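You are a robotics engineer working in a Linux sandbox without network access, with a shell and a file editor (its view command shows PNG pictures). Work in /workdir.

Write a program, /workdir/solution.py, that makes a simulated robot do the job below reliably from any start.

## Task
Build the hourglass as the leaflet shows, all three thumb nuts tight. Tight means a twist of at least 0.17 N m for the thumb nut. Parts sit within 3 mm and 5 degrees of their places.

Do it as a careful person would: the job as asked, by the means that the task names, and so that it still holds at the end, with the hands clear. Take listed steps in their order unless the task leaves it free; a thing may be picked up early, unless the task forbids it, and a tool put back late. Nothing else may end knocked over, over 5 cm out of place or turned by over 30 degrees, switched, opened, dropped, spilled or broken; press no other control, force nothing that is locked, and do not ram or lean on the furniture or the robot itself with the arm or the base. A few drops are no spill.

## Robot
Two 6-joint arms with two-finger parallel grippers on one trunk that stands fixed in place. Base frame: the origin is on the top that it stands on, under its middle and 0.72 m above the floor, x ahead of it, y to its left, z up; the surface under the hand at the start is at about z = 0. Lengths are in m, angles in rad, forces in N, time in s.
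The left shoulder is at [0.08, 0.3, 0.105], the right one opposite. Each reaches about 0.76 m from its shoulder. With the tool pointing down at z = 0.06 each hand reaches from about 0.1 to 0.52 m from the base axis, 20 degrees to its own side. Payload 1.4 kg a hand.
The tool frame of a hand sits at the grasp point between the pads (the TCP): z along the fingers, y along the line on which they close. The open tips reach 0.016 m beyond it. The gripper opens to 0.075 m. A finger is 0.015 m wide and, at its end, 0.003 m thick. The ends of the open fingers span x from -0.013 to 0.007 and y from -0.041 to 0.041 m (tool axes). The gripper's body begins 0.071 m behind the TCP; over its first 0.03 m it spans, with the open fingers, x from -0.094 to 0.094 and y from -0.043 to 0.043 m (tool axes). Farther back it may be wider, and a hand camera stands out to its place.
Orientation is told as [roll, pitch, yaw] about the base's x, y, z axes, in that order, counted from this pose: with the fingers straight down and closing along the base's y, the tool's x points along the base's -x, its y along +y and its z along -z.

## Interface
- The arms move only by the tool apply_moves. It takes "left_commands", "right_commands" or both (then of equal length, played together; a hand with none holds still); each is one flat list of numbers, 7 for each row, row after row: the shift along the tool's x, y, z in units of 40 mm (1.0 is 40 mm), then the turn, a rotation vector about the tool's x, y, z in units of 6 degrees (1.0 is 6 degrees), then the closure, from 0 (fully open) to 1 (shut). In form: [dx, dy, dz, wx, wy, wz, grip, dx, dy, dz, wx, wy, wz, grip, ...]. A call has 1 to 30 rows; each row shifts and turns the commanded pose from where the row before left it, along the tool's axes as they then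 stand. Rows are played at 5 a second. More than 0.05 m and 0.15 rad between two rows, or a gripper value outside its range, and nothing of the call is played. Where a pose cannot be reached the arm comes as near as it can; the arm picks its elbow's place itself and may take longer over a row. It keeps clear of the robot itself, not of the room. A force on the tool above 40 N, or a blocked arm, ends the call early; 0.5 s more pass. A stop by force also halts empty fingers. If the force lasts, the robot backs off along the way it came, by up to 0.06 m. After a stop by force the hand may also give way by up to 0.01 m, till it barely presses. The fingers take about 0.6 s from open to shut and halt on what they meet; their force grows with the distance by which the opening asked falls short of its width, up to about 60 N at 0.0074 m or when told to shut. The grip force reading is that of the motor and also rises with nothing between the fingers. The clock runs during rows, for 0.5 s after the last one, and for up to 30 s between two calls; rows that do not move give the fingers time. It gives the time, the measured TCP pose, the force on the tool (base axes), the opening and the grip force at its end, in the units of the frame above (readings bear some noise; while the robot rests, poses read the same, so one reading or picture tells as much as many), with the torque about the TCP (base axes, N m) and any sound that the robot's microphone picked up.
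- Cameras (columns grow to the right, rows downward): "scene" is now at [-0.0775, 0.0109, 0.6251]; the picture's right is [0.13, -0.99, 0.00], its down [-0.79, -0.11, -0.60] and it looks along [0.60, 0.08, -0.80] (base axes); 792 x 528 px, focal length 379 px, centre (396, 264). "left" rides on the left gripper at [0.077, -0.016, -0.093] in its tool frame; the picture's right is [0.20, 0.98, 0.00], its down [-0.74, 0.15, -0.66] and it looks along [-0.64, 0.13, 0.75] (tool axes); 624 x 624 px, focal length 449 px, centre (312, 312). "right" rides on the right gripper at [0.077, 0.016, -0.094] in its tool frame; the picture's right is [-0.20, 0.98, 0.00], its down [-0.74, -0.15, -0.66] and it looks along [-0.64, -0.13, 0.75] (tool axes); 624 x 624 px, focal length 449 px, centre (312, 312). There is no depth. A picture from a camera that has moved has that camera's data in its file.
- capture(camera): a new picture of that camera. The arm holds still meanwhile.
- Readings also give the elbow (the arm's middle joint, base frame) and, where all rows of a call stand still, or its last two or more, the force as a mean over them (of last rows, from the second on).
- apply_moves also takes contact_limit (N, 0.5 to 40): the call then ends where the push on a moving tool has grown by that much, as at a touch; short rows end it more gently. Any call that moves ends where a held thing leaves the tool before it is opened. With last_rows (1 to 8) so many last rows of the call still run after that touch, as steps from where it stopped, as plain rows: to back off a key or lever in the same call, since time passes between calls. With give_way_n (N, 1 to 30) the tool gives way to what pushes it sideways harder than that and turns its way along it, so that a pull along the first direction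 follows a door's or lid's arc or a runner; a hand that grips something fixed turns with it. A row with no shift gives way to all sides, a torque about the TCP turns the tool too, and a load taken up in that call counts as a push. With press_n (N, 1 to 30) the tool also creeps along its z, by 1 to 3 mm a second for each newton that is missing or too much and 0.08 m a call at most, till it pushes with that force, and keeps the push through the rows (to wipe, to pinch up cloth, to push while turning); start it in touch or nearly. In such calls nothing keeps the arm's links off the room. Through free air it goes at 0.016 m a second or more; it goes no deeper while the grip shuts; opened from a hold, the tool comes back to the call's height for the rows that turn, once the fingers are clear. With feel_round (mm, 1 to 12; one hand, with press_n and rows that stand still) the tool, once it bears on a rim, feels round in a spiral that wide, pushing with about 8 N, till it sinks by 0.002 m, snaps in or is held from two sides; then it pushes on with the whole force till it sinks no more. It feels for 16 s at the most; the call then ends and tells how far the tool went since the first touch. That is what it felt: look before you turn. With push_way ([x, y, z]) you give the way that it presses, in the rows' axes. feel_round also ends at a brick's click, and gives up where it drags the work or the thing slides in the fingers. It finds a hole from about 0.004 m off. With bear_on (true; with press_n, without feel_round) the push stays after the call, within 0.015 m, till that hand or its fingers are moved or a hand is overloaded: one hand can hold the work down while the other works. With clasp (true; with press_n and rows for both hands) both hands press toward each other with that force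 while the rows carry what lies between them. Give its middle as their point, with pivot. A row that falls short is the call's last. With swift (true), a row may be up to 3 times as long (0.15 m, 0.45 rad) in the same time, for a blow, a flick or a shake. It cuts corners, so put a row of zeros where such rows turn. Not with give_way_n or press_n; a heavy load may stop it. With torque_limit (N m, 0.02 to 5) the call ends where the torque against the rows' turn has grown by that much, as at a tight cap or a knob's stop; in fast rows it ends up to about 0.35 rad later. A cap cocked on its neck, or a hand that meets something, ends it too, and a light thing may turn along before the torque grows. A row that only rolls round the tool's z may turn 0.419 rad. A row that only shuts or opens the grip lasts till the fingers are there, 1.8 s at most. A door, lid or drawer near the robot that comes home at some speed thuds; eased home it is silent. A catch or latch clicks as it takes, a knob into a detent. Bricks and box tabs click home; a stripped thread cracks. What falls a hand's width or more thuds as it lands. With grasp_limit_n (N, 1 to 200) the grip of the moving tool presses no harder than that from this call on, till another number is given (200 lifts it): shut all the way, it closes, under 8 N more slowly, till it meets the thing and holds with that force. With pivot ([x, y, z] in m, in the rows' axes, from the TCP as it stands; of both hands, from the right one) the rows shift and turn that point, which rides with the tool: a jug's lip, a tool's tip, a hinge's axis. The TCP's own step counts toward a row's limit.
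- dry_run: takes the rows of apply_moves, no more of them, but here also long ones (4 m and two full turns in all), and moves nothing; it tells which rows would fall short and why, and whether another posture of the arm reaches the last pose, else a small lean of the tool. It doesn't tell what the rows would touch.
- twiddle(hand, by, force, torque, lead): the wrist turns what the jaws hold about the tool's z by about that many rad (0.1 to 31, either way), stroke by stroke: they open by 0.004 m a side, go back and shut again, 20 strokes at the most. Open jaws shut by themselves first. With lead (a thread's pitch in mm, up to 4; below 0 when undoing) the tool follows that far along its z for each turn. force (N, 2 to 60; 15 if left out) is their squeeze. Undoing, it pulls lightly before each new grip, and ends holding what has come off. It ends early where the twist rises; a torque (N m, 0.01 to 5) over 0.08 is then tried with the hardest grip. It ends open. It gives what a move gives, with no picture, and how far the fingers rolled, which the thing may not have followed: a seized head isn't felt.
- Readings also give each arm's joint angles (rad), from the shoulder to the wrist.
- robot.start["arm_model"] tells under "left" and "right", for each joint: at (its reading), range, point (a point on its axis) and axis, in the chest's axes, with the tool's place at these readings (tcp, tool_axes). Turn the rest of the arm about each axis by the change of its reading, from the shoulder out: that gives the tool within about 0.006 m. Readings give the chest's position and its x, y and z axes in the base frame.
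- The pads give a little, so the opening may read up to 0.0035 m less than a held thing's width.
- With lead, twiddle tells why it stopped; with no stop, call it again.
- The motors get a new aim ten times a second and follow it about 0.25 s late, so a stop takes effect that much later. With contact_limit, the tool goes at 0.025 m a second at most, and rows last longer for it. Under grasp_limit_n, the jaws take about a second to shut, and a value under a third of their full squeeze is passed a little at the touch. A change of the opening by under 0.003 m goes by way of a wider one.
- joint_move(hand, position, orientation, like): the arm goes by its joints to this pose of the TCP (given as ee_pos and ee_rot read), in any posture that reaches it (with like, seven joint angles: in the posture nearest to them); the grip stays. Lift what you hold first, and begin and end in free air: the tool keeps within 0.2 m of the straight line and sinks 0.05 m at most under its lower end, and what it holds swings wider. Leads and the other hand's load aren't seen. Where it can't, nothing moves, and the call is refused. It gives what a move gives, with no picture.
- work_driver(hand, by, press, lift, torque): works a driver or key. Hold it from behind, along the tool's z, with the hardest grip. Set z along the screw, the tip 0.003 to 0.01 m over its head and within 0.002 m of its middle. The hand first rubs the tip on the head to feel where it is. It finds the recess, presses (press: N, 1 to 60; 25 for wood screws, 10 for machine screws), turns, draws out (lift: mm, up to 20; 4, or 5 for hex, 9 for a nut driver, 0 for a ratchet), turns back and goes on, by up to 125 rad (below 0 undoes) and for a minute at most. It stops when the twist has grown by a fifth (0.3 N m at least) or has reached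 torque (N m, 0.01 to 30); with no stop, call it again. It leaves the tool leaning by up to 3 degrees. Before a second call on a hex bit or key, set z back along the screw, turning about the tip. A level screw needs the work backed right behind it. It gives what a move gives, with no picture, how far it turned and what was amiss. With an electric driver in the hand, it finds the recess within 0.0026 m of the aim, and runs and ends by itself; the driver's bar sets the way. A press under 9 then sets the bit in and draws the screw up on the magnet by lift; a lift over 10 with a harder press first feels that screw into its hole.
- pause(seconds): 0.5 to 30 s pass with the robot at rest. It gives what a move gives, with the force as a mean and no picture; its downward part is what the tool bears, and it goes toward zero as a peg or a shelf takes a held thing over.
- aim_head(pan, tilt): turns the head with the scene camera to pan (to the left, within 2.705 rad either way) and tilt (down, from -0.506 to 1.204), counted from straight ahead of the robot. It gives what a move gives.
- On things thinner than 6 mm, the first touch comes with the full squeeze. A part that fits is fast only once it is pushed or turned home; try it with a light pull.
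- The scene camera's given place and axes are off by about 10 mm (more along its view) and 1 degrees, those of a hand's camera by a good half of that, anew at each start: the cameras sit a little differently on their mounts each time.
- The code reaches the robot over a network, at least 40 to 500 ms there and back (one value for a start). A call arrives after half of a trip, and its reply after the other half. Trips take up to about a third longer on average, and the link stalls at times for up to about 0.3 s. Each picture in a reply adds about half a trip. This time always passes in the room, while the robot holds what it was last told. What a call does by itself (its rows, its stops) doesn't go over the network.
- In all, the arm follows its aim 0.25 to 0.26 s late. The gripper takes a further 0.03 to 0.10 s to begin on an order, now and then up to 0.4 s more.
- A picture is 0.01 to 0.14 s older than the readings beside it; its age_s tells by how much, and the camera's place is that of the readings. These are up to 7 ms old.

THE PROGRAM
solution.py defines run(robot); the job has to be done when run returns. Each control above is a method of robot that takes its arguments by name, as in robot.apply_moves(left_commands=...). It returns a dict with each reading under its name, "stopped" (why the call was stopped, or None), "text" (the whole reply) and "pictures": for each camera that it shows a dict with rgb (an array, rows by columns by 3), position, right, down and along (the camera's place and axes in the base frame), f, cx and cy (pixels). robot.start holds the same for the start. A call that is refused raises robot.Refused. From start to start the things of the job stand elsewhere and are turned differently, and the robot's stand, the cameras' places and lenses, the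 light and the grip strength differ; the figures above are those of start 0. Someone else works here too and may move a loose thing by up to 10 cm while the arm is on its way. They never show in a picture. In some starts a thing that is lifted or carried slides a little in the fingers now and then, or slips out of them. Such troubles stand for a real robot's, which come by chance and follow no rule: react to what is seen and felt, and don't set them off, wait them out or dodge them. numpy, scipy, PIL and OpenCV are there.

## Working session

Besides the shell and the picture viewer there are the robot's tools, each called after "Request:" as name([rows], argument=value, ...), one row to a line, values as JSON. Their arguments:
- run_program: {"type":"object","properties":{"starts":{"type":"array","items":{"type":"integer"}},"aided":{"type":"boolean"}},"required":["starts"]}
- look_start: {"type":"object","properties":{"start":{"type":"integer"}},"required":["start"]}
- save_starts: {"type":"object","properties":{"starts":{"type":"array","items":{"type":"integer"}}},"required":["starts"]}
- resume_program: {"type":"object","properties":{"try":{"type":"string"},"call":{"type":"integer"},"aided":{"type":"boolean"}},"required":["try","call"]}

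Start 0 reads:
time_s: 0.0
left_ee_pos: [0.3971, 0.2958, 0.1272]
left_ee_rot: [-0.014, 0.004, 0.01]
left_wrist_force: [0.4, 0.7, -0.5]
left_ft_torque: [0.03, 0.03, 0.02]
left_finger_gap: 0.075
left_gripper_force: 0.2
left_joint angles: [0.003, 0.433, 0.0, 1.288, 1.424, 1.557, 0.014]
left_elbow: [0.1902, 0.2984, 0.3456]
right_ee_pos: [0.2987, -0.2428, 0.1273]
right_ee_rot: [0.011, 0.007, 0.006]
right_wrist_force: [-0.9, 0.2, 0.1]
right_ft_torque: [0.0, 0.0, 0.01]
right_finger_gap: 0.0751
right_gripper_force: 0.0
right_joint angles: [0.194, 0.066, 0.0, 1.751, 1.33, 1.559, 0.188]
right_elbow: [0.0973, -0.2945, 0.3689]
chest position: [-0.0, -0.0001, 0.1051]
chest axes: [[1.0, 0.0, 0.0], [0.0, 1.0, 0.0], [0.0, 0.0, 1.0]]
head pan, tilt: [0.133, 0.925]
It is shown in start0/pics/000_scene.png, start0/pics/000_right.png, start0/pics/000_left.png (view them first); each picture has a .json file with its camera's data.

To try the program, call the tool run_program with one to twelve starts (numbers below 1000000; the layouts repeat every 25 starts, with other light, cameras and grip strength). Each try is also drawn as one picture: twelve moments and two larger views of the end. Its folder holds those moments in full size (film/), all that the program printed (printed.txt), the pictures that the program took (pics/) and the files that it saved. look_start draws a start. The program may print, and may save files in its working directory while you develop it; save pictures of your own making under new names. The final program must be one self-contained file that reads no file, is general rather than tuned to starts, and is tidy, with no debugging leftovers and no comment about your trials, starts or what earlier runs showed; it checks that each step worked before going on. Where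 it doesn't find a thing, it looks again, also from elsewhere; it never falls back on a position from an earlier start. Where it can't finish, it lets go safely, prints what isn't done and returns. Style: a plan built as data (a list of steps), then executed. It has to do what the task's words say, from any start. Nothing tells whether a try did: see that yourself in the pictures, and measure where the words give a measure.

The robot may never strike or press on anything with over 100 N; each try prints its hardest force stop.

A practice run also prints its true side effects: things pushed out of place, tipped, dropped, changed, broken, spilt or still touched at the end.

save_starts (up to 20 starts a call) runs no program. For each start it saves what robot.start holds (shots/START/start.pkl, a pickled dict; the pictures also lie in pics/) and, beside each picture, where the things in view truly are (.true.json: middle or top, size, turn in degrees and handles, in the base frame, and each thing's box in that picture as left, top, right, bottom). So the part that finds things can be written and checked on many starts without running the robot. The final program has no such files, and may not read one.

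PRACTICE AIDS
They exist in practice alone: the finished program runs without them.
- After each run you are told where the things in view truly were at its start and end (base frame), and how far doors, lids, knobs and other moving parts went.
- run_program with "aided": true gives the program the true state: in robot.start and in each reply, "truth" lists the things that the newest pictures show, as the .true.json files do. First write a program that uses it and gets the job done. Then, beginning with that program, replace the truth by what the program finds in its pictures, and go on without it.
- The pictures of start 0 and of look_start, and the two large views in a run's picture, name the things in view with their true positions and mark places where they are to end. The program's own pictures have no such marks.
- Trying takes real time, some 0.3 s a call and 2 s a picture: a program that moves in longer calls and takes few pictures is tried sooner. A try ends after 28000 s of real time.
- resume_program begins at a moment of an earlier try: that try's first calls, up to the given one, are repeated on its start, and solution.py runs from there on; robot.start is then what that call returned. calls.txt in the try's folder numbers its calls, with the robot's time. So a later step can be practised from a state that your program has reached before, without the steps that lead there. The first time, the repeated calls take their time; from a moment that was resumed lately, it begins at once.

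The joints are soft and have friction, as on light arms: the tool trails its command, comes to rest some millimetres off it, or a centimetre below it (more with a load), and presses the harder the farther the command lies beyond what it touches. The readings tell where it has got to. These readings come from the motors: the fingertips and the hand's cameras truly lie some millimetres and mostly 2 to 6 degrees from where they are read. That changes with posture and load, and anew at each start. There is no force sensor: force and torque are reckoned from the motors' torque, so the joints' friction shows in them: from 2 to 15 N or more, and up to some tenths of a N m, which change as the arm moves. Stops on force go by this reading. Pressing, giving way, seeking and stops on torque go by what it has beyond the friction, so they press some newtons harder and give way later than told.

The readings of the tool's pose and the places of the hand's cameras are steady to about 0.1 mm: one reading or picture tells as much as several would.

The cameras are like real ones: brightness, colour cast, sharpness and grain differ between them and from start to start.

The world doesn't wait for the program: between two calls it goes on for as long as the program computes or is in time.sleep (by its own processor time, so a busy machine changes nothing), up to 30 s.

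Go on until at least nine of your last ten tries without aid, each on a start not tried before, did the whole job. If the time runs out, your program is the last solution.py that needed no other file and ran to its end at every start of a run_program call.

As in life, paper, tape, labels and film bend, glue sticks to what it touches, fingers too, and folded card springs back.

```bash
cd /workdir; ls -laR . | head -50; cat start0/pics/*.json; nproc; free -g; python3 -c "import cv2, scipy, numpy; print(cv2.__version__, scipy.__version__, numpy.__version__)"; python3 --version
```

```text
.:
total 16
drwxr-xr-x  4 agent agent 4096 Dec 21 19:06 .
drwxr-xr-x 22 root  root  4096 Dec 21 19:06 ..
drwxr-xr-x  2 agent agent 4096 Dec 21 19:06 pics
drwxr-xr-x  3 agent agent 4096 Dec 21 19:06 start0

./pics:
total 8
drwxr-xr-x 2 agent agent 4096 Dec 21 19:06 .
drwxr-xr-x 4 agent agent 4096 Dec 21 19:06 ..

./start0:
total 12
drwxr-xr-x 3 agent agent 4096 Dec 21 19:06 .
drwxr-xr-x 4 agent agent 4096 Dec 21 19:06 ..
drwxr-xr-x 2 agent agent 4096 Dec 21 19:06 pics

./start0/pics:
total 1388
drwxr-xr-x 2 agent agent   4096 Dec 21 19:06 .
drwxr-xr-x 3 agent agent   4096 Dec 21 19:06 ..
-rw-r--r-- 1 agent agent    198 Jan  1  1970 000_left.json
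-rw-r--r-- 1 agent agent 419892 Jan  1  1970 000_left.png
-rw-r--r-- 1 agent agent    199 Jan  1  1970 000_right.json
-rw-r--r-- 1 agent agent 392852 Jan  1  1970 000_right.png
-rw-r--r-- 1 agent agent    198 Jan  1  1970 000_scene.json
-rw-r--r-- 1 agent agent 585031 Jan  1  1970 000_scene.png
{"position": [0.3207, 0.2801, 0.2216], "right": [-0.2121, 0.9772, -0.0118], "down": [0.7393, 0.1683, 0.652], "along": [0.6391, 0.1296, -0.7582], "f": 448.8, "cx": 312.0, "cy": 312.0, "age_s": 0.023}{"position": [0.2219, -0.2281, 0.2205], "right": [0.1998, 0.9798, 0.0109], "down": [0.7437, -0.1588, 0.6494], "along": [0.638, -0.1217, -0.7603], "f": 448.8, "cx": 312.0, "cy": 312.0, "age_s": 0.022}{"position": [-0.0775, 0.0109, 0.6251], "right": [0.1317, -0.9913, 0.0], "down": [-0.7921, -0.1052, -0.6013], "along": [0.5961, 0.0792, -0.799], "f": 378.7, "cx": 396.0, "cy": 264.0, "age_s": 0.023}2
               total        used        free      shared  buff/cache   available
Mem:               3           0           3           0           0           3
Swap:              0           0           0
4.12.0 1.16.1 2.3.5
Python 3.13.15
```

View /workdir/start0/pics/000_scene.png

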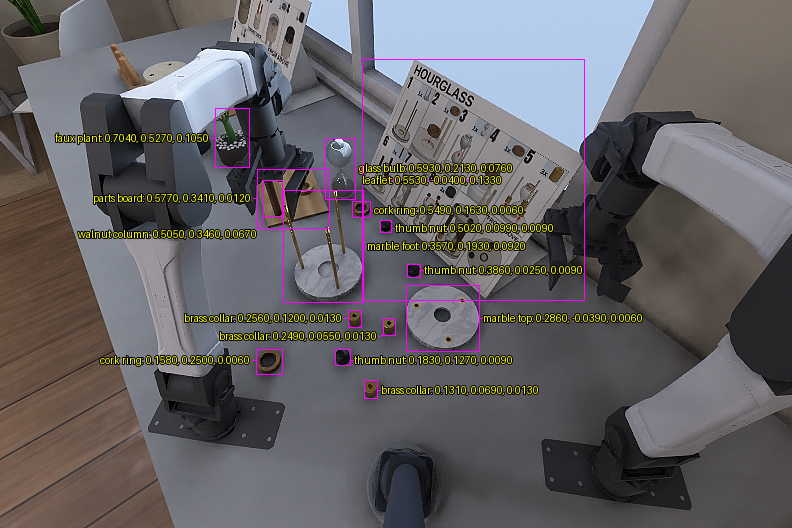

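View /workdir/start0/pics/000_right.png

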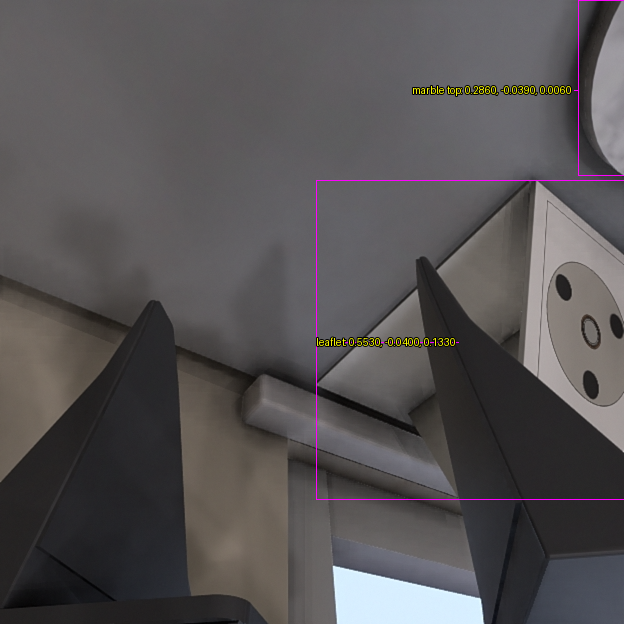

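View /workdir/start0/pics/000_left.png

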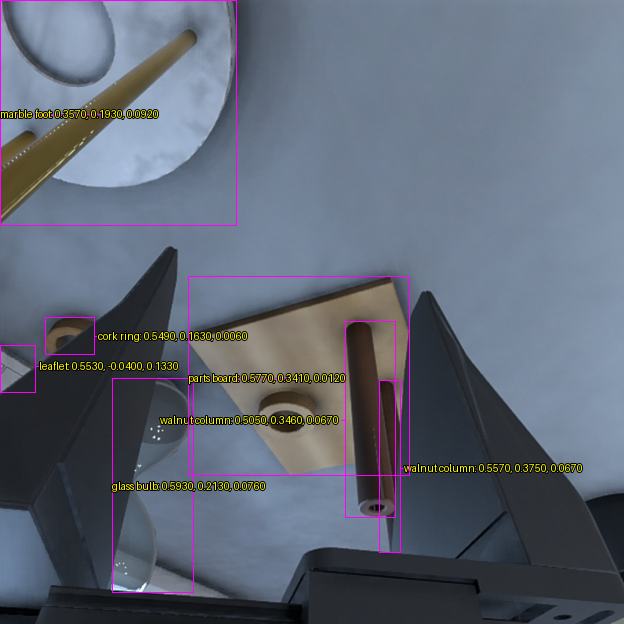

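Request:
save_starts(starts=[0,1,2,3,4,5,6,7,8,9,10,11,12])

```text
shots/0: start.pkl, pics/000_scene.true.json, pics/000_right.true.json, pics/000_left.true.json
shots/1: start.pkl, pics/000_scene.true.json, pics/000_right.true.json, pics/000_left.true.json
shots/2: start.pkl, pics/000_scene.true.json, pics/000_right.true.json, pics/000_left.true.json
shots/3: start.pkl, pics/000_scene.true.json, pics/000_right.true.json, pics/000_left.true.json
shots/4: start.pkl, pics/000_scene.true.json, pics/000_right.true.json, pics/000_left.true.json
shots/5: start.pkl, pics/000_scene.true.json, pics/000_right.true.json, pics/000_left.true.json
shots/6: start.pkl, pics/000_scene.true.json, pics/000_right.true.json, pics/000_left.true.json
shots/7: start.pkl, pics/000_scene.true.json, pics/000_right.true.json, pics/000_left.true.json
shots/8: start.pkl, pics/000_scene.true.json, pics/000_right.true.json, pics/000_left.true.json
shots/9: start.pkl, pics/000_scene.true.json, pics/000_right.true.json, pics/000_left.true.json
shots/10: start.pkl, pics/000_scene.true.json, pics/000_right.true.json, pics/000_left.true.json
shots/11: start.pkl, pics/000_scene.true.json, pics/000_right.true.json, pics/000_left.true.json
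shots/12: start.pkl, pics/000_scene.true.json, pics/000_right.true.json, pics/000_left.true.json
```

Request:
save_starts(starts=[13,14,15,16,17,18,19,20,21,22,23,24])

```text
shots/13: start.pkl, pics/000_scene.true.json, pics/000_right.true.json, pics/000_left.true.json
shots/14: start.pkl, pics/000_scene.true.json, pics/000_right.true.json, pics/000_left.true.json
shots/15: start.pkl, pics/000_scene.true.json, pics/000_right.true.json, pics/000_left.true.json
shots/16: start.pkl, pics/000_scene.true.json, pics/000_right.true.json, pics/000_left.true.json
shots/17: start.pkl, pics/000_scene.true.json, pics/000_right.true.json, pics/000_left.true.json
shots/18: start.pkl, pics/000_scene.true.json, pics/000_right.true.json, pics/000_left.true.json
shots/19: start.pkl, pics/000_scene.true.json, pics/000_right.true.json, pics/000_left.true.json
shots/20: start.pkl, pics/000_scene.true.json, pics/000_right.true.json, pics/000_left.true.json
shots/21: start.pkl, pics/000_scene.true.json, pics/000_right.true.json, pics/000_left.true.json
shots/22: start.pkl, pics/000_scene.true.json, pics/000_right.true.json, pics/000_left.true.json
shots/23: start.pkl, pics/000_scene.true.json, pics/000_right.true.json, pics/000_left.true.json
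shots/24: start.pkl, pics/000_scene.true.json, pics/000_right.true.json, pics/000_left.true.json
```

```bash
cd /workdir; cat shots/0/pics/000_scene.true.json; echo; cat shots/0/pics/000_left.true.json; python3 -c "
import pickle
d=pickle.load(open('shots/0/start.pkl','rb'))
for k,v in d.items():
    if k!='pictures': print(k,v)
print({k:{a:(b if a!='rgb' else b.shape) for a,b in v.items()} for k,v in d['pictures'].items()})
"
```

```text
{"time_s": 0.0, "things": [{"name": "marble foot", "centre": [0.357, 0.193, 0.092], "size": [0.134, 0.134, 0.184], "yaw": -115.0, "tilt": 0, "foot_top_z": [0.0, 0.184], "box": [283, 190, 363, 302]}, {"name": "glass bulb", "centre": [0.593, 0.213, 0.076], "size": [0.057, 0.054, 0.152], "yaw": 16.0, "tilt": 0, "foot_top_z": [0.0, 0.152], "box": [325, 138, 355, 199]}, {"name": "cork ring", "centre": [0.158, 0.25, 0.006], "size": [0.04, 0.04, 0.012], "yaw": -25.0, "tilt": 0, "foot_top_z": [0.0, 0.012], "box": [256, 349, 282, 374]}, {"name": "cork ring", "centre": [0.549, 0.163, 0.006], "size": [0.04, 0.04, 0.012], "yaw": -129.0, "tilt": 0, "foot_top_z": [0.0, 0.012], "box": [352, 201, 370, 217]}, {"name": "marble top", "centre": [0.286, -0.039, 0.006], "size": [0.132, 0.134, 0.012], "yaw": -135.0, "tilt": 0, "foot_top_z": [0.0, 0.012], "box": [406, 285, 479, 351]}, {"name": "brass collar", "centre": [0.131, 0.069, 0.013], "size": [0.021, 0.021, 0.025], "yaw": 111.0, "tilt": 0, "foot_top_z": [0.0, 0.025], "box": [364, 380, 377, 398]}, {"name": "brass collar", "centre": [0.256, 0.12, 0.013], "size": [0.021, 0.021, 0.025], "yaw": 30.0, "tilt": 0, "foot_top_z": [0.0, 0.025], "box": [348, 310, 361, 327]}, {"name": "walnut column", "centre": [0.557, 0.375, 0.067], "size": [0.017, 0.017, 0.118], "yaw": -151.0, "tilt": 0, "foot_top_z": [0.008, 0.126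]}, {"name": "brass collar", "centre": [0.249, 0.055, 0.013], "size": [0.021, 0.021, 0.025], "yaw": 42.0, "tilt": 0, "foot_top_z": [0.0, 0.025], "box": [383, 318, 395, 335]}, {"name": "walnut column", "centre": [0.505, 0.346, 0.067], "size": [0.017, 0.017, 0.118], "yaw": -151.0, "tilt": 0, "foot_top_z": [0.008, 0.126], "box": [263, 180, 282, 216]}, {"name": "thumb nut", "centre": [0.183, 0.127, 0.009], "size": [0.025, 0.025, 0.018], "yaw": -101.0, "tilt": 0, "foot_top_z": [0.0, 0.018], "box": [335, 349, 350, 365]}, {"name": "thumb nut", "centre": [0.502, 0.099, 0.009], "size": [0.025, 0.025, 0.018], "yaw": -64.0, "tilt": 0, "foot_top_z": [0.0, 0.018], "box": [380, 220, 391, 232]}, {"name": "thumb nut", "centre": [0.386, 0.025, 0.009], "size": [0.025, 0.025, 0.018], "yaw": -85.0, "tilt": 0, "foot_top_z": [0.0, 0.018], "box": [407, 264, 420, 277]}, {"name": "parts board", "centre": [0.577, 0.341, 0.012], "size": [0.18, 0.14, 0.024], "yaw": -151.0, "tilt": 0, "foot_top_z": [0.0, 0.024], "box": [257, 169, 329, 228]}, {"name": "leaflet", "centre": [0.553, -0.04, 0.133], "size": [0.42, 0.193, 0.265], "yaw": -135.0, "tilt": 0, "foot_top_z": [0.0, 0.265], "box": [362, 59, 584, 300]}, {"name": "faux plant", "centre": [0.704, 0.527, 0.105], "size": [0.102, 0.14, 0.21], "yaw": -135.0, "tilt": 0, "foot_top_z": [0.0, 0.21], "box": [215, 108, 249, 167]}]}
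{"time_s": 0.0, "things": [{"name": "marble foot", "centre": [0.357, 0.193, 0.092], "size": [0.134, 0.134, 0.184], "yaw": -115.0, "tilt": 0, "foot_top_z": [0.0, 0.184], "box": [0, 0, 236, 225]}, {"name": "glass bulb", "centre": [0.593, 0.213, 0.076], "size": [0.057, 0.054, 0.152], "yaw": 16.0, "tilt": 0, "foot_top_z": [0.0, 0.152], "box": [112, 378, 193, 592]}, {"name": "cork ring", "centre": [0.158, 0.25, 0.006], "size": [0.04, 0.04, 0.012], "yaw": -25.0, "tilt": 0, "foot_top_z": [0.0, 0.012]}, {"name": "cork ring", "centre": [0.549, 0.163, 0.006], "size": [0.04, 0.04, 0.012], "yaw": -129.0, "tilt": 0, "foot_top_z": [0.0, 0.012], "box": [45, 317, 94, 354]}, {"name": "marble top", "centre": [0.286, -0.039, 0.006], "size": [0.132, 0.134, 0.012], "yaw": -135.0, "tilt": 0, "foot_top_z": [0.0, 0.012]}, {"name": "brass collar", "centre": [0.131, 0.069, 0.013], "size": [0.021, 0.021, 0.025], "yaw": 111.0, "tilt": 0, "foot_top_z": [0.0, 0.025]}, {"name": "brass collar", "centre": [0.256, 0.12, 0.013], "size": [0.021, 0.021, 0.025], "yaw": 30.0, "tilt": 0, "foot_top_z": [0.0, 0.025]}, {"name": "walnut column", "centre": [0.557, 0.375, 0.067], "size": [0.017, 0.017, 0.118], "yaw": -151.0, "tilt": 0, "foot_top_z": [0.008, 0.126], "box": [379, 380, 400, 552]}, {"name": "brass collar", "centre": [0.249, 0.055, 0.013], "size": [0.021, 0.021, 0.025], "yaw": 42.0, "tilt": 0, "foot_top_z": [0.0, 0.025]}, {"name": "walnut column", "centre": [0.505, 0.346, 0.067], "size": [0.017, 0.017, 0.118], "yaw": -151.0, "tilt": 0, "foot_top_z": [0.008, 0.126], "box": [345, 321, 395, 517]}, {"name": "thumb nut", "centre": [0.183, 0.127, 0.009], "size": [0.025, 0.025, 0.018], "yaw": -101.0, "tilt": 0, "foot_top_z": [0.0, 0.018]}, {"name": "thumb nut", "centre": [0.502, 0.099, 0.009], "size": [0.025, 0.025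, 0.018], "yaw": -64.0, "tilt": 0, "foot_top_z": [0.0, 0.018]}, {"name": "thumb nut", "centre": [0.386, 0.025, 0.009], "size": [0.025, 0.025, 0.018], "yaw": -85.0, "tilt": 0, "foot_top_z": [0.0, 0.018]}, {"name": "parts board", "centre": [0.577, 0.341, 0.012], "size": [0.18, 0.14, 0.024], "yaw": -151.0, "tilt": 0, "foot_top_z": [0.0, 0.024], "box": [188, 276, 409, 475]}, {"name": "leaflet", "centre": [0.553, -0.04, 0.133], "size": [0.42, 0.193, 0.265], "yaw": -135.0, "tilt": 0, "foot_top_z": [0.0, 0.265], "box": [0, 345, 35, 392]}, {"name": "faux plant", "centre": [0.704, 0.527, 0.105], "size": [0.102, 0.14, 0.21], "yaw": -135.0, "tilt": 0, "foot_top_z": [0.0, 0.21]}]}stopped None
text time_s: 0.0
left_ee_pos: [0.3971, 0.2958, 0.1272]
left_ee_rot: [-0.014, 0.004, 0.01]
left_wrist_force: [0.4, 0.7, -0.5]
left_ft_torque: [0.03, 0.03, 0.02]
left_finger_gap: 0.075
left_gripper_force: 0.2
left_joint angles: [0.003, 0.433, 0.0, 1.288, 1.424, 1.557, 0.014]
left_elbow: [0.1902, 0.2984, 0.3456]
right_ee_pos: [0.2987, -0.2428, 0.1273]
right_ee_rot: [0.011, 0.007, 0.006]
right_wrist_force: [-0.9, 0.2, 0.1]
right_ft_torque: [0.0, 0.0, 0.01]
right_finger_gap: 0.0751
right_gripper_force: 0.0
right_joint angles: [0.194, 0.066, 0.0, 1.751, 1.33, 1.559, 0.188]
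right_elbow: [0.0973, -0.2945, 0.3689]
chest position: [-0.0, -0.0001, 0.1051]
chest axes: [[1.0, 0.0, 0.0], [0.0, 1.0, 0.0], [0.0, 0.0, 1.0]]
head pan, tilt: [0.133, 0.925]
time_s 0.0
left_ee_pos [0.3971, 0.2958, 0.1272]
left_ee_rot [-0.014, 0.004, 0.01]
left_wrist_force [0.4, 0.7, -0.5]
left_ft_torque [0.03, 0.03, 0.02]
left_finger_gap 0.075
left_gripper_force 0.2
left_joint angles [0.003, 0.433, 0.0, 1.288, 1.424, 1.557, 0.014]
left_elbow [0.1902, 0.2984, 0.3456]
right_ee_pos [0.2987, -0.2428, 0.1273]
right_ee_rot [0.011, 0.007, 0.006]
right_wrist_force [-0.9, 0.2, 0.1]
right_ft_torque [0.0, 0.0, 0.01]
right_finger_gap 0.0751
right_gripper_force 0.0
right_joint angles [0.194, 0.066, 0.0, 1.751, 1.33, 1.559, 0.188]
right_elbow [0.0973, -0.2945, 0.3689]
chest position [-0.0, -0.0001, 0.1051]
chest axes [[1.0, 0.0, 0.0], [0.0, 1.0, 0.0], [0.0, 0.0, 1.0]]
head pan, tilt [0.133, 0.925]
arm_model {'left': {'at': [0.00367, 0.43302, 0.0, 1.28788, 1.42419, 1.55683, 0.01414], 'range': [[-2.58309, 3.01942], [-1.53589, 2.05949], [0.0, 0.0], [0.03491, 3.05433], [-1.53589, 1.53589], [0.03491, 3.10669], [-2.05949, 2.05949]], 'point': [[0.06, 0.3, -0.0409], [0.08, 0.2999, 0.0], [0.08, 0.2999, 0.0], [0.1908, 0.2995, 0.2397], [0.442, 0.2986, 0.2624], [0.4812, 0.2985, 0.1882], [0.4416, 0.2981, 0.1531]], 'axis': [[0.0, 0.0, -1.0], [0.0037, 1.0, 0.0], [0.0, 0.0, 0.0], [0.0037, 1.0, 0.0], [0.0037, 1.0, 0.0], [1.0, -0.0037, -0.0035], [0.0036, 0.014, 0.9999]], 'slides': [False, False, False, False, False, False, False], 'tcp': [0.3971, 0.2958, 0.0223], 'tool_axes': [[-0.9999, -0.0105, 0.0037], [-0.0105, 0.9998, -0.014], [-0.0036, -0.014, -0.9999]]}, 'right': {'at': [0.19321, 0.06615, 0.0, 1.75039, 1.33029, 1.5584, 0.18884], 'range': [[-2.58309, 3.01942], [-1.53589, 2.05949], [0.0, 0.0], [0.03491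, 3.05433], [-1.53589, 1.53589], [0.03491, 3.10669], [-2.05949, 2.05949]], 'point': [[0.06, -0.3, -0.0409], [0.0796, -0.2961, 0.0], [0.0796, -0.2961, 0.0], [0.0967, -0.2928, 0.2635], [0.3443, -0.2444, 0.2621], [0.3827, -0.2369, 0.1879], [0.3436, -0.2441, 0.1528]], 'axis': [[0.0, 0.0, 1.0], [-0.192, 0.9814, 0.0], [0.0, 0.0, 0.0], [-0.192, 0.9814, 0.0], [-0.192, 0.9814, 0.0], [-0.9814, -0.192, 0.0052], [-0.0075, 0.0112, -0.9999]], 'slides': [False, False, False, False, False, False, False], 'tcp': [0.2987, -0.2428, 0.0221], 'tool_axes': [[-1.0, -0.0044, 0.0075], [-0.0043, 0.9999, 0.0112], [-0.0075, 0.0112, -0.9999]]}}
{'scene': {'position': array([-0.0775,  0.0109,  0.6251]), 'right': array([ 0.1317, -0.9913,  0.    ]), 'down': array([-0.7921, -0.1052, -0.6013]), 'along': array([ 0.5961,  0.0792, -0.799 ]), 'f': 378.7, 'cx': 396.0, 'cy': 264.0, 'age_s': 0.023, 'rgb': (528, 792, 3)}, 'right': {'position': array([ 0.2219, -0.2281,  0.2205]), 'right': array([0.1998, 0.9798, 0.0109]), 'down': array([ 0.7437, -0.1588,  0.6494]), 'along': array([ 0.638 , -0.1217, -0.7603]), 'f': 448.8, 'cx': 312.0, 'cy': 312.0, 'age_s': 0.022, 'rgb': (624, 624, 3)}, 'left': {'position': array([0.3207, 0.2801, 0.2216]), 'right': array([-0.2121,  0.9772, -0.0118]), 'down': array([0.7393, 0.1683, 0.652 ]), 'along': array([ 0.6391,  0.1296, -0.7582]), 'f': 448.8, 'cx': 312.0, 'cy': 312.0, 'age_s': 0.023, 'rgb': (624, 624, 3)}}
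```

```bash
cd /workdir; mkdir -p tmp; python3 -c "
import cv2, numpy as np
ims=[cv2.imread(f'shots/{i}/pics/000_scene.png') for i in range(25)]
for k in range(0,25,6):
    s=ims[k:k+6]
    while len(s)<6: s.append(np.zeros_like(ims[0]))
    for j,im in enumerate(s): cv2.putText(im,str(k+j),(10,30),0,1,(0,255,255),2)
    cv2.imwrite(f'tmp/m{k}.png',np.vstack([np.hstack(s[0:2]),np.hstack(s[2:4]),np.hstack(s[4:6])]))
"; python3 -c "
import json
for i in range(25):
    t=json.load(open(f'/workdir/shots/{i}/pics/000_scene.true.json'))['things']
    print(i)
    import collections
    d=collections.defaultdict(list)
    for x in t: d[x['name']].append(x)
    for n,v in d.items(): print('   ',n, [(x['centre'],x['yaw'],x['tilt']) for x in v], v[0]['size'])
" | head -130
```

```text
0
    marble foot [([0.357, 0.193, 0.092], -115.0, 0)] [0.134, 0.134, 0.184]
    glass bulb [([0.593, 0.213, 0.076], 16.0, 0)] [0.057, 0.054, 0.152]
    cork ring [([0.158, 0.25, 0.006], -25.0, 0), ([0.549, 0.163, 0.006], -129.0, 0)] [0.04, 0.04, 0.012]
    marble top [([0.286, -0.039, 0.006], -135.0, 0)] [0.132, 0.134, 0.012]
    brass collar [([0.131, 0.069, 0.013], 111.0, 0), ([0.256, 0.12, 0.013], 30.0, 0), ([0.249, 0.055, 0.013], 42.0, 0)] [0.021, 0.021, 0.025]
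    walnut column [([0.557, 0.375, 0.067], -151.0, 0), ([0.505, 0.346, 0.067], -151.0, 0)] [0.017, 0.017, 0.118]
    thumb nut [([0.183, 0.127, 0.009], -101.0, 0), ([0.502, 0.099, 0.009], -64.0, 0), ([0.386, 0.025, 0.009], -85.0, 0)] [0.025, 0.025, 0.018]
    parts board [([0.577, 0.341, 0.012], -151.0, 0)] [0.18, 0.14, 0.024]
    leaflet [([0.553, -0.04, 0.133], -135.0, 0)] [0.42, 0.193, 0.265]
    faux plant [([0.704, 0.527, 0.105], -135.0, 0)] [0.102, 0.14, 0.21]
1
    marble foot [([0.412, 0.139, 0.092], 120.0, 0)] [0.134, 0.134, 0.184]
    glass bulb [([0.538, 0.43, 0.076], 76.0, 0)] [0.057, 0.054, 0.152]
    cork ring [([0.443, 0.397, 0.006], 58.0, 0), ([0.214, 0.429, 0.006], 154.0, 0)] [0.04, 0.04, 0.012]
    marble top [([0.195, -0.092, 0.006], -69.0, 0)] [0.132, 0.134, 0.012]
    brass collar [([0.216, 0.261, 0.013], 86.0, 0), ([0.335, 0.322, 0.013], 37.0, 0), ([0.36, -0.044, 0.013], -47.0, 0)] [0.021, 0.021, 0.025]
    walnut column [([0.574, 0.337, 0.067], -138.0, 0), ([0.529, 0.297, 0.067], -138.0, 0), ([0.485, 0.257, 0.067], -138.0, 0)] [0.017, 0.017, 0.118]
    thumb nut [([0.293, 0.364, 0.009], -102.0, 0), ([0.278, 0.17, 0.009], 81.0, 0), ([0.085, 0.151, 0.009], 111.0, 0)] [0.025, 0.025, 0.018]
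    leaflet [([0.54, -0.042, 0.133], -135.0, 0)] [0.42, 0.193, 0.265]
2
    marble foot [([0.47, 0.15, 0.092], -45.0, 0)] [0.134, 0.134, 0.184]
    glass bulb [([0.745, 0.26, 0.076], -124.0, 0)] [0.057, 0.054, 0.152]
    cork ring [([0.302, 0.406, 0.006], 11.0, 0), ([0.403, 0.381, 0.006], 156.0, 0)] [0.04, 0.04, 0.012]
    marble top [([0.133, 0.115, 0.006], -67.0, 0)] [0.132, 0.134, 0.012]
    brass collar [([0.365, 0.319, 0.013], -114.0, 0), ([0.378, -0.16, 0.013], 85.0, 0), ([0.291, 0.264, 0.013], 164.0, 0)] [0.021, 0.021, 0.025]
    walnut column [([0.627, 0.364, 0.067], -152.0, 0), ([0.575, 0.336, 0.067], -152.0, 0), ([0.522, 0.307, 0.067], -152.0, 0)] [0.017, 0.017, 0.118]
    thumb nut [([0.398, 0.042, 0.009], -43.0, 0), ([0.298, 0.174, 0.009], -174.0, 0), ([0.283, 0.095, 0.009], -123.0, 0)] [0.025, 0.025, 0.018]
    parts board [([0.594, 0.301, 0.012], -152.0, 0)] [0.18, 0.14, 0.024]
    leaflet [([0.601, -0.037, 0.133], -134.0, 0)] [0.42, 0.193, 0.265]
3
    marble foot [([0.396, 0.142, 0.092], -129.0, 0)] [0.134, 0.134, 0.184]
    glass bulb [([0.475, 0.387, 0.076], 29.0, 0)] [0.057, 0.054, 0.152]
    cork ring [([0.391, 0.322, 0.006], -102.0, 0)] [0.04, 0.04, 0.012]
    marble top [([0.18, -0.062, 0.006], -145.0, 0)] [0.132, 0.134, 0.012]
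    brass collar [([0.279, 0.006, 0.013], -124.0, 0), ([0.161, 0.104, 0.013], -153.0, 0), ([0.357, -0.038, 0.013], -46.0, 0)] [0.021, 0.021, 0.025]
    walnut column [([0.59, 0.307, 0.067], -137.0, 0), ([0.546, 0.266, 0.067], -137.0, 0), ([0.502, 0.225, 0.067], -137.0, 0)] [0.017, 0.017, 0.118]
    thumb nut [([0.288, 0.215, 0.009], 49.0, 0), ([0.239, 0.039, 0.009], 64.0, 0), ([0.086, 0.031, 0.009], -148.0, 0)] [0.025, 0.025, 0.018]
    parts board [([0.573, 0.237, 0.012], -137.0, 0)] [0.18, 0.14, 0.024]
    leaflet [([0.573, -0.068, 0.133], -135.0, 0)] [0.42, 0.193, 0.265]
    faux plant [([0.704, 0.456, 0.105], -135.0, 0)] [0.102, 0.14, 0.21]
4
    marble foot [([0.375, 0.424, 0.092], -167.0, 0)] [0.134, 0.134, 0.184]
    glass bulb [([0.511, 0.091, 0.055], 20.0, 54)] [0.057, 0.054, 0.152]
    cork ring [([0.204, 0.052, 0.006], -137.0, 0), ([0.269, 0.331, 0.006], 61.0, 0)] [0.04, 0.04, 0.012]
    marble top [([0.113, -0.165, 0.006], 140.0, 0)] [0.132, 0.134, 0.012]
    brass collar [([0.28, 0.099, 0.013], 73.0, 0), ([0.218, 0.123, 0.013], 70.0, 0), ([0.092, 0.09, 0.013], -105.0, 0)] [0.021, 0.021, 0.025]
    walnut column [([0.441, 0.265, 0.067], -137.0, 0), ([0.398, 0.224, 0.067], -137.0, 0), ([0.354, 0.183, 0.067], -137.0, 0)] [0.017, 0.017, 0.118]
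    thumb nut [([0.133, 0.142, 0.009], 1.0, 0), ([0.251, 0.257, 0.009], -81.0, 0), ([0.359, 0.056, 0.009], -43.0, 0)] [0.025, 0.025, 0.018]
    parts board [([0.425, 0.195, 0.012], -137.0, 0)] [0.18, 0.14, 0.024]
    leaflet [([0.528, -0.062, 0.133], -136.0, 0)] [0.42, 0.193, 0.265]
5
    marble foot [([0.421, 0.176, 0.092], -9.0, 0)] [0.134, 0.134, 0.184]
    glass bulb [([0.568, 0.122, 0.076], -41.0, 0)] [0.057, 0.054, 0.152]
    cork ring [([0.294, 0.383, 0.006], -26.0, 0), ([0.348, 0.311, 0.006], 122.0, 0)] [0.04, 0.04, 0.012]
    marble top [([0.33, -0.067, 0.006], -135.0, 0)] [0.132, 0.134, 0.012]
    brass collar [([0.282, 0.242, 0.013], -142.0, 0), ([0.206, 0.027, 0.013], -142.0, 0), ([0.193, 0.244, 0.013], 169.0, 0)] [0.021, 0.021, 0.025]
    walnut column [([0.646, 0.41, 0.067], -153.0, 0), ([0.592, 0.383, 0.067], -153.0, 0), ([0.539, 0.355, 0.067], -153.0, 0)] [0.017, 0.017, 0.118]
    thumb nut [([0.297, 0.072, 0.009], 94.0, 0), ([0.19, -0.114, 0.009], -87.0, 0), ([0.197, 0.097, 0.009], -94.0, 0)] [0.025, 0.025, 0.018]
    parts board [([0.61, 0.347, 0.012], -153.0, 0)] [0.18, 0.14, 0.024]
    leaflet [([0.602, -0.059, 0.133], -135.0, 0)] [0.42, 0.193, 0.265]
6
    marble foot [([0.351, 0.192, 0.092], -42.0, 0)] [0.134, 0.134, 0.184]
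    glass bulb [([0.602, 0.408, 0.076], -60.0, 0)] [0.057, 0.054, 0.152]
    cork ring [([0.45, 0.368, 0.006], -99.0, 0)] [0.04, 0.04, 0.012]
    marble top [([0.196, -0.111, 0.006], 126.0, 0)] [0.132, 0.134, 0.012]
    brass collar [([0.212, 0.251, 0.013], 125.0, 0), ([0.422, 0.046, 0.013], -116.0, 0), ([0.12, 0.151, 0.013], 88.0, 0)] [0.021, 0.021, 0.025]
    walnut column [([0.537, 0.339, 0.067], -135.0, 0), ([0.495, 0.297, 0.067], -135.0, 0), ([0.452, 0.255, 0.067], -136.0, 0)] [0.017, 0.017, 0.118]
    thumb nut [([0.283, 0.337, 0.009], -97.0, 0), ([0.278, 0.007, 0.009], -48.0, 0), ([0.132, 0.251, 0.009], -85.0, 0)] [0.025, 0.025, 0.018]
    parts board [([0.523, 0.269, 0.012], -135.0, 0)] [0.18, 0.14, 0.024]
    leaflet [([0.551, -0.041, 0.133], -134.0, 0)] [0.42, 0.193, 0.265]
    faux plant [([0.669, 0.492, 0.105], -135.0, 0)] [0.102, 0.14, 0.21]
7
    marble foot [([0.299, -0.064, 0.092], -85.0, 0)] [0.134, 0.134, 0.184]
    glass bulb [([0.381, 0.39, 0.027], 155.0, 90)] [0.057, 0.054, 0.152]
    cork ring [([0.291, 0.056, 0.006], 11.0, 0), ([0.144, 0.009, 0.006], 118.0, 0)] [0.04, 0.04, 0.012]
    marble top [([0.354, -0.367, 0.006], 92.0, 0)] [0.132, 0.134, 0.012]
    brass collar [([0.324, -0.177, 0.013], 154.0, 0), ([0.413, -0.097, 0.013], 134.0, 0), ([0.022, -0.184, 0.013], -32.0, 0)] [0.021, 0.021, 0.025]
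    walnut column [([0.298, 0.281, 0.067], -123.0, 0), ([0.266, 0.23, 0.067], -123.0, 0), ([0.233, 0.18, 0.067], -123.0, 0)] [0.017, 0.017, 0.118]
    thumb nut [([0.151, -0.137, 0.009], -146.0, 0), ([0.198, -0.066, 0.009], -92.0, 0), ([0.125, -0.082, 0.009], -157.0, 0)] [0.025, 0.025, 0.018]
    parts board [([0.299, 0.209, 0.012], -123.0, 0)] [0.18, 0.14, 0.024]
    faux plant [([0.275, 0.421, 0.105], -90.0, 0)] [0.102, 0.14, 0.21]
8
    marble foot [([0.455, 0.172, 0.092], -146.0, 0)] [0.134, 0.134, 0.184]
    glass bulb [([0.816, 0.199, 0.027], 31.0, 90)] [0.057, 0.054, 0.152]
    cork ring [([0.431, 0.367, 0.006], -123.0, 0)] [0.04, 0.04, 0.012]
    marble top [([0.296, -0.047, 0.006], -149.0, 0)] [0.132, 0.134, 0.012]
    brass collar [([0.608, 0.139, 0.013], -154.0, 0), ([0.416, 0.018, 0.013], -72.0, 0), ([0.336, 0.258, 0.013], 179.0, 0)] [0.021, 0.021, 0.025]
    walnut column [([0.693, 0.375, 0.067], -151.0, 0), ([0.641, 0.346, 0.067], -151.0, 0), ([0.588, 0.317, 0.067], -151.0, 0)] [0.017, 0.017, 0.118]
    thumb nut [([0.21, 0.226, 0.009], -85.0, 0), ([0.169, 0.045, 0.009], -24.0, 0), ([0.258, 0.187, 0.009], 3.0, 0)] [0.025, 0.025, 0.018]
    parts board [([0.66, 0.311, 0.012], -151.0, 0)] [0.18, 0.14, 0.024]
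    leaflet [([0.632, -0.024, 0.133], -135.0, 0)] [0.42, 0.193, 0.265]
    faux plant [([0.775, 0.527, 0.105], -135.0, 0)] [0.102, 0.14, 0.21]
9
    marble foot [([0.422, 0.226, 0.092], 144.0, 0)] [0.134, 0.134, 0.184]
    glass bulb [([0.634, 0.259, 0.084], 55.0, 0)] [0.057, 0.054, 0.152]
    cork ring [([0.459, 0.47, 0.006], 51.0, 0), ([0.496, 0.056, 0.006], -128.0, 0)] [0.04, 0.04, 0.012]
    marble top [([0.356, -0.023, 0.006], -147.0, 0)] [0.132, 0.134, 0.012]
    brass collar [([0.295, 0.326, 0.013], -59.0, 0), ([0.227, -0.06, 0.013], -100.0, 0), ([0.47, 0.104, 0.013], 23.0, 0)] [0.021, 0.021, 0.025]
    walnut column [([0.635, 0.425, 0.067], -124.0, 0), ([0.602, 0.375, 0.067], -124.0, 0), ([0.568, 0.325, 0.067], -124.0, 0)] [0.017, 0.017, 0.118]
    thumb nut [([0.201, 0.024, 0.009], 150.0, 0), ([0.436, 0.371, 0.009], 16.0, 0), ([0.208, 0.287, 0.009], -162.0, 0)] [0.025, 0.025, 0.018]
    leaflet [([0.639, -0.026, 0.133], -135.0, 0)] [0.42, 0.193, 0.265]
10
    marble foot [([0.386, 0.1, 0.092], 152.0, 0)] [0.134, 0.134, 0.184]
    glass bulb [([0.61, 0.173, 0.076], -81.0, 0)] [0.057, 0.054, 0.152]
    cork ring [([0.234, 0.238, 0.006], -50.0, 0), ([0.476, 0.45, 0.006], 105.0, 0)] [0.04, 0.04, 0.012]
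    marble top [([0.315, -0.219, 0.006], 131.0, 0)] [0.132, 0.134, 0.012]
    brass collar [([0.423, 0.292, 0.013], -21.0, 0), ([0.188, 0.203, 0.013], 175.0, 0), ([0.206, -0.023, 0.013], -64.0, 0)] [0.021, 0.021, 0.025]
    walnut column [([0.543, 0.298, 0.067], -133.0, 0), ([0.502, 0.254, 0.067], -133.0, 0), ([0.462, 0.21, 0.067], -133.0, 0)] [0.017, 0.017, 0.118]
    thumb nut [([0.091, -0.027, 0.009], -112.0, 0), ([0.36, -0.047, 0.009], -132.0, 0), ([0.19, 0.07, 0.009], -113.0, 0)] [0.025, 0.025, 0.018]
    parts board [([0.532, 0.227, 0.012], -133.0, 0)] [0.18, 0.14, 0.024]
    leaflet [([0.629, -0.03, 0.133], -135.0, 0)] [0.42, 0.193, 0.265]
11
    marble foot [([0.449, 0.129, 0.092], 140.0, 0)] [0.134, 0.134, 0.184]
    glass bulb [([0.554, 0.388, 0.027], -69.0, 90)] [0.057, 0.054, 0.152]
    cork ring [([0.426, 0.325, 0.006], -139.0, 0), ([0.242, 0.13, 0.006], 61.0, 0)] [0.04, 0.04, 0.012]
    marble top [([0.344, -0.008, 0.006], -138.0, 0)] [0.132, 0.134, 0.012]
    brass collar [([0.505, 0.028, 0.013], -170.0, 0), ([0.235, 0.22, 0.013], 56.0, 0), ([0.139, 0.078, 0.013], -108.0, 0)] [0.021, 0.021, 0.025]
    walnut column [([0.589, 0.349, 0.067], -107.0, 0), ([0.572, 0.291, 0.067], -107.0, 0), ([0.554, 0.234, 0.067], -107.0, 0)] [0.017, 0.017, 0.118]
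    thumb nut [([0.19, 0.058, 0.009], -49.0, 0), ([0.367, 0.214, 0.009], 118.0, 0), ([0.149, 0.006, 0.009], 79.0, 0)] [0.025, 0.025, 0.018]
    parts board [([0.61, 0.28, 0.012], -107.0, 0)] [0.18, 0.14, 0.024]
    leaflet [([0.64, -0.027, 0.133], -135.0, 0)] [0.42, 0.193, 0.265]
12
    marble foot [([0.503, 0.159, 0.092], 132.0, 0)] [0.134, 0.134, 0.184]
    glass bulb [([0.63, 0.162, 0.027], 137.0, 90)] [0.057, 0.054, 0.152]
    cork ring [([0.394, 0.298, 0.006], -72.0, 0), ([0.446, 0.458, 0.006], 137.0, 0)] [0.04, 0.04, 0.012]
    marble top [([0.332, -0.057, 0.006], -52.0, 0)] [0.132, 0.134, 0.012]
    brass collar [([0.356, 0.348, 0.013], 16.0, 0), ([0.287, 0.172, 0.013], 120.0, 0), ([0.369, 0.224, 0.013], -124.0, 0)] [0.021, 0.021, 0.025]
    walnut column [([0.668, 0.388, 0.067], -141.0, 0), ([0.621, 0.351, 0.067], -141.0, 0), ([0.574, 0.314, 0.067], -141.0, 0)] [0.017, 0.017, 0.118]
    thumb nut [([0.33, 0.097, 0.009], -45.0, 0), ([0.189, 0.205, 0.009], -9.0, 0), ([0.249, 0.085, 0.009], 112.0, 0)] [0.025, 0.025, 0.018]Exception ignored on flushing sys.stdout:
BrokenPipeError: [Errno 32] Broken pipe
```

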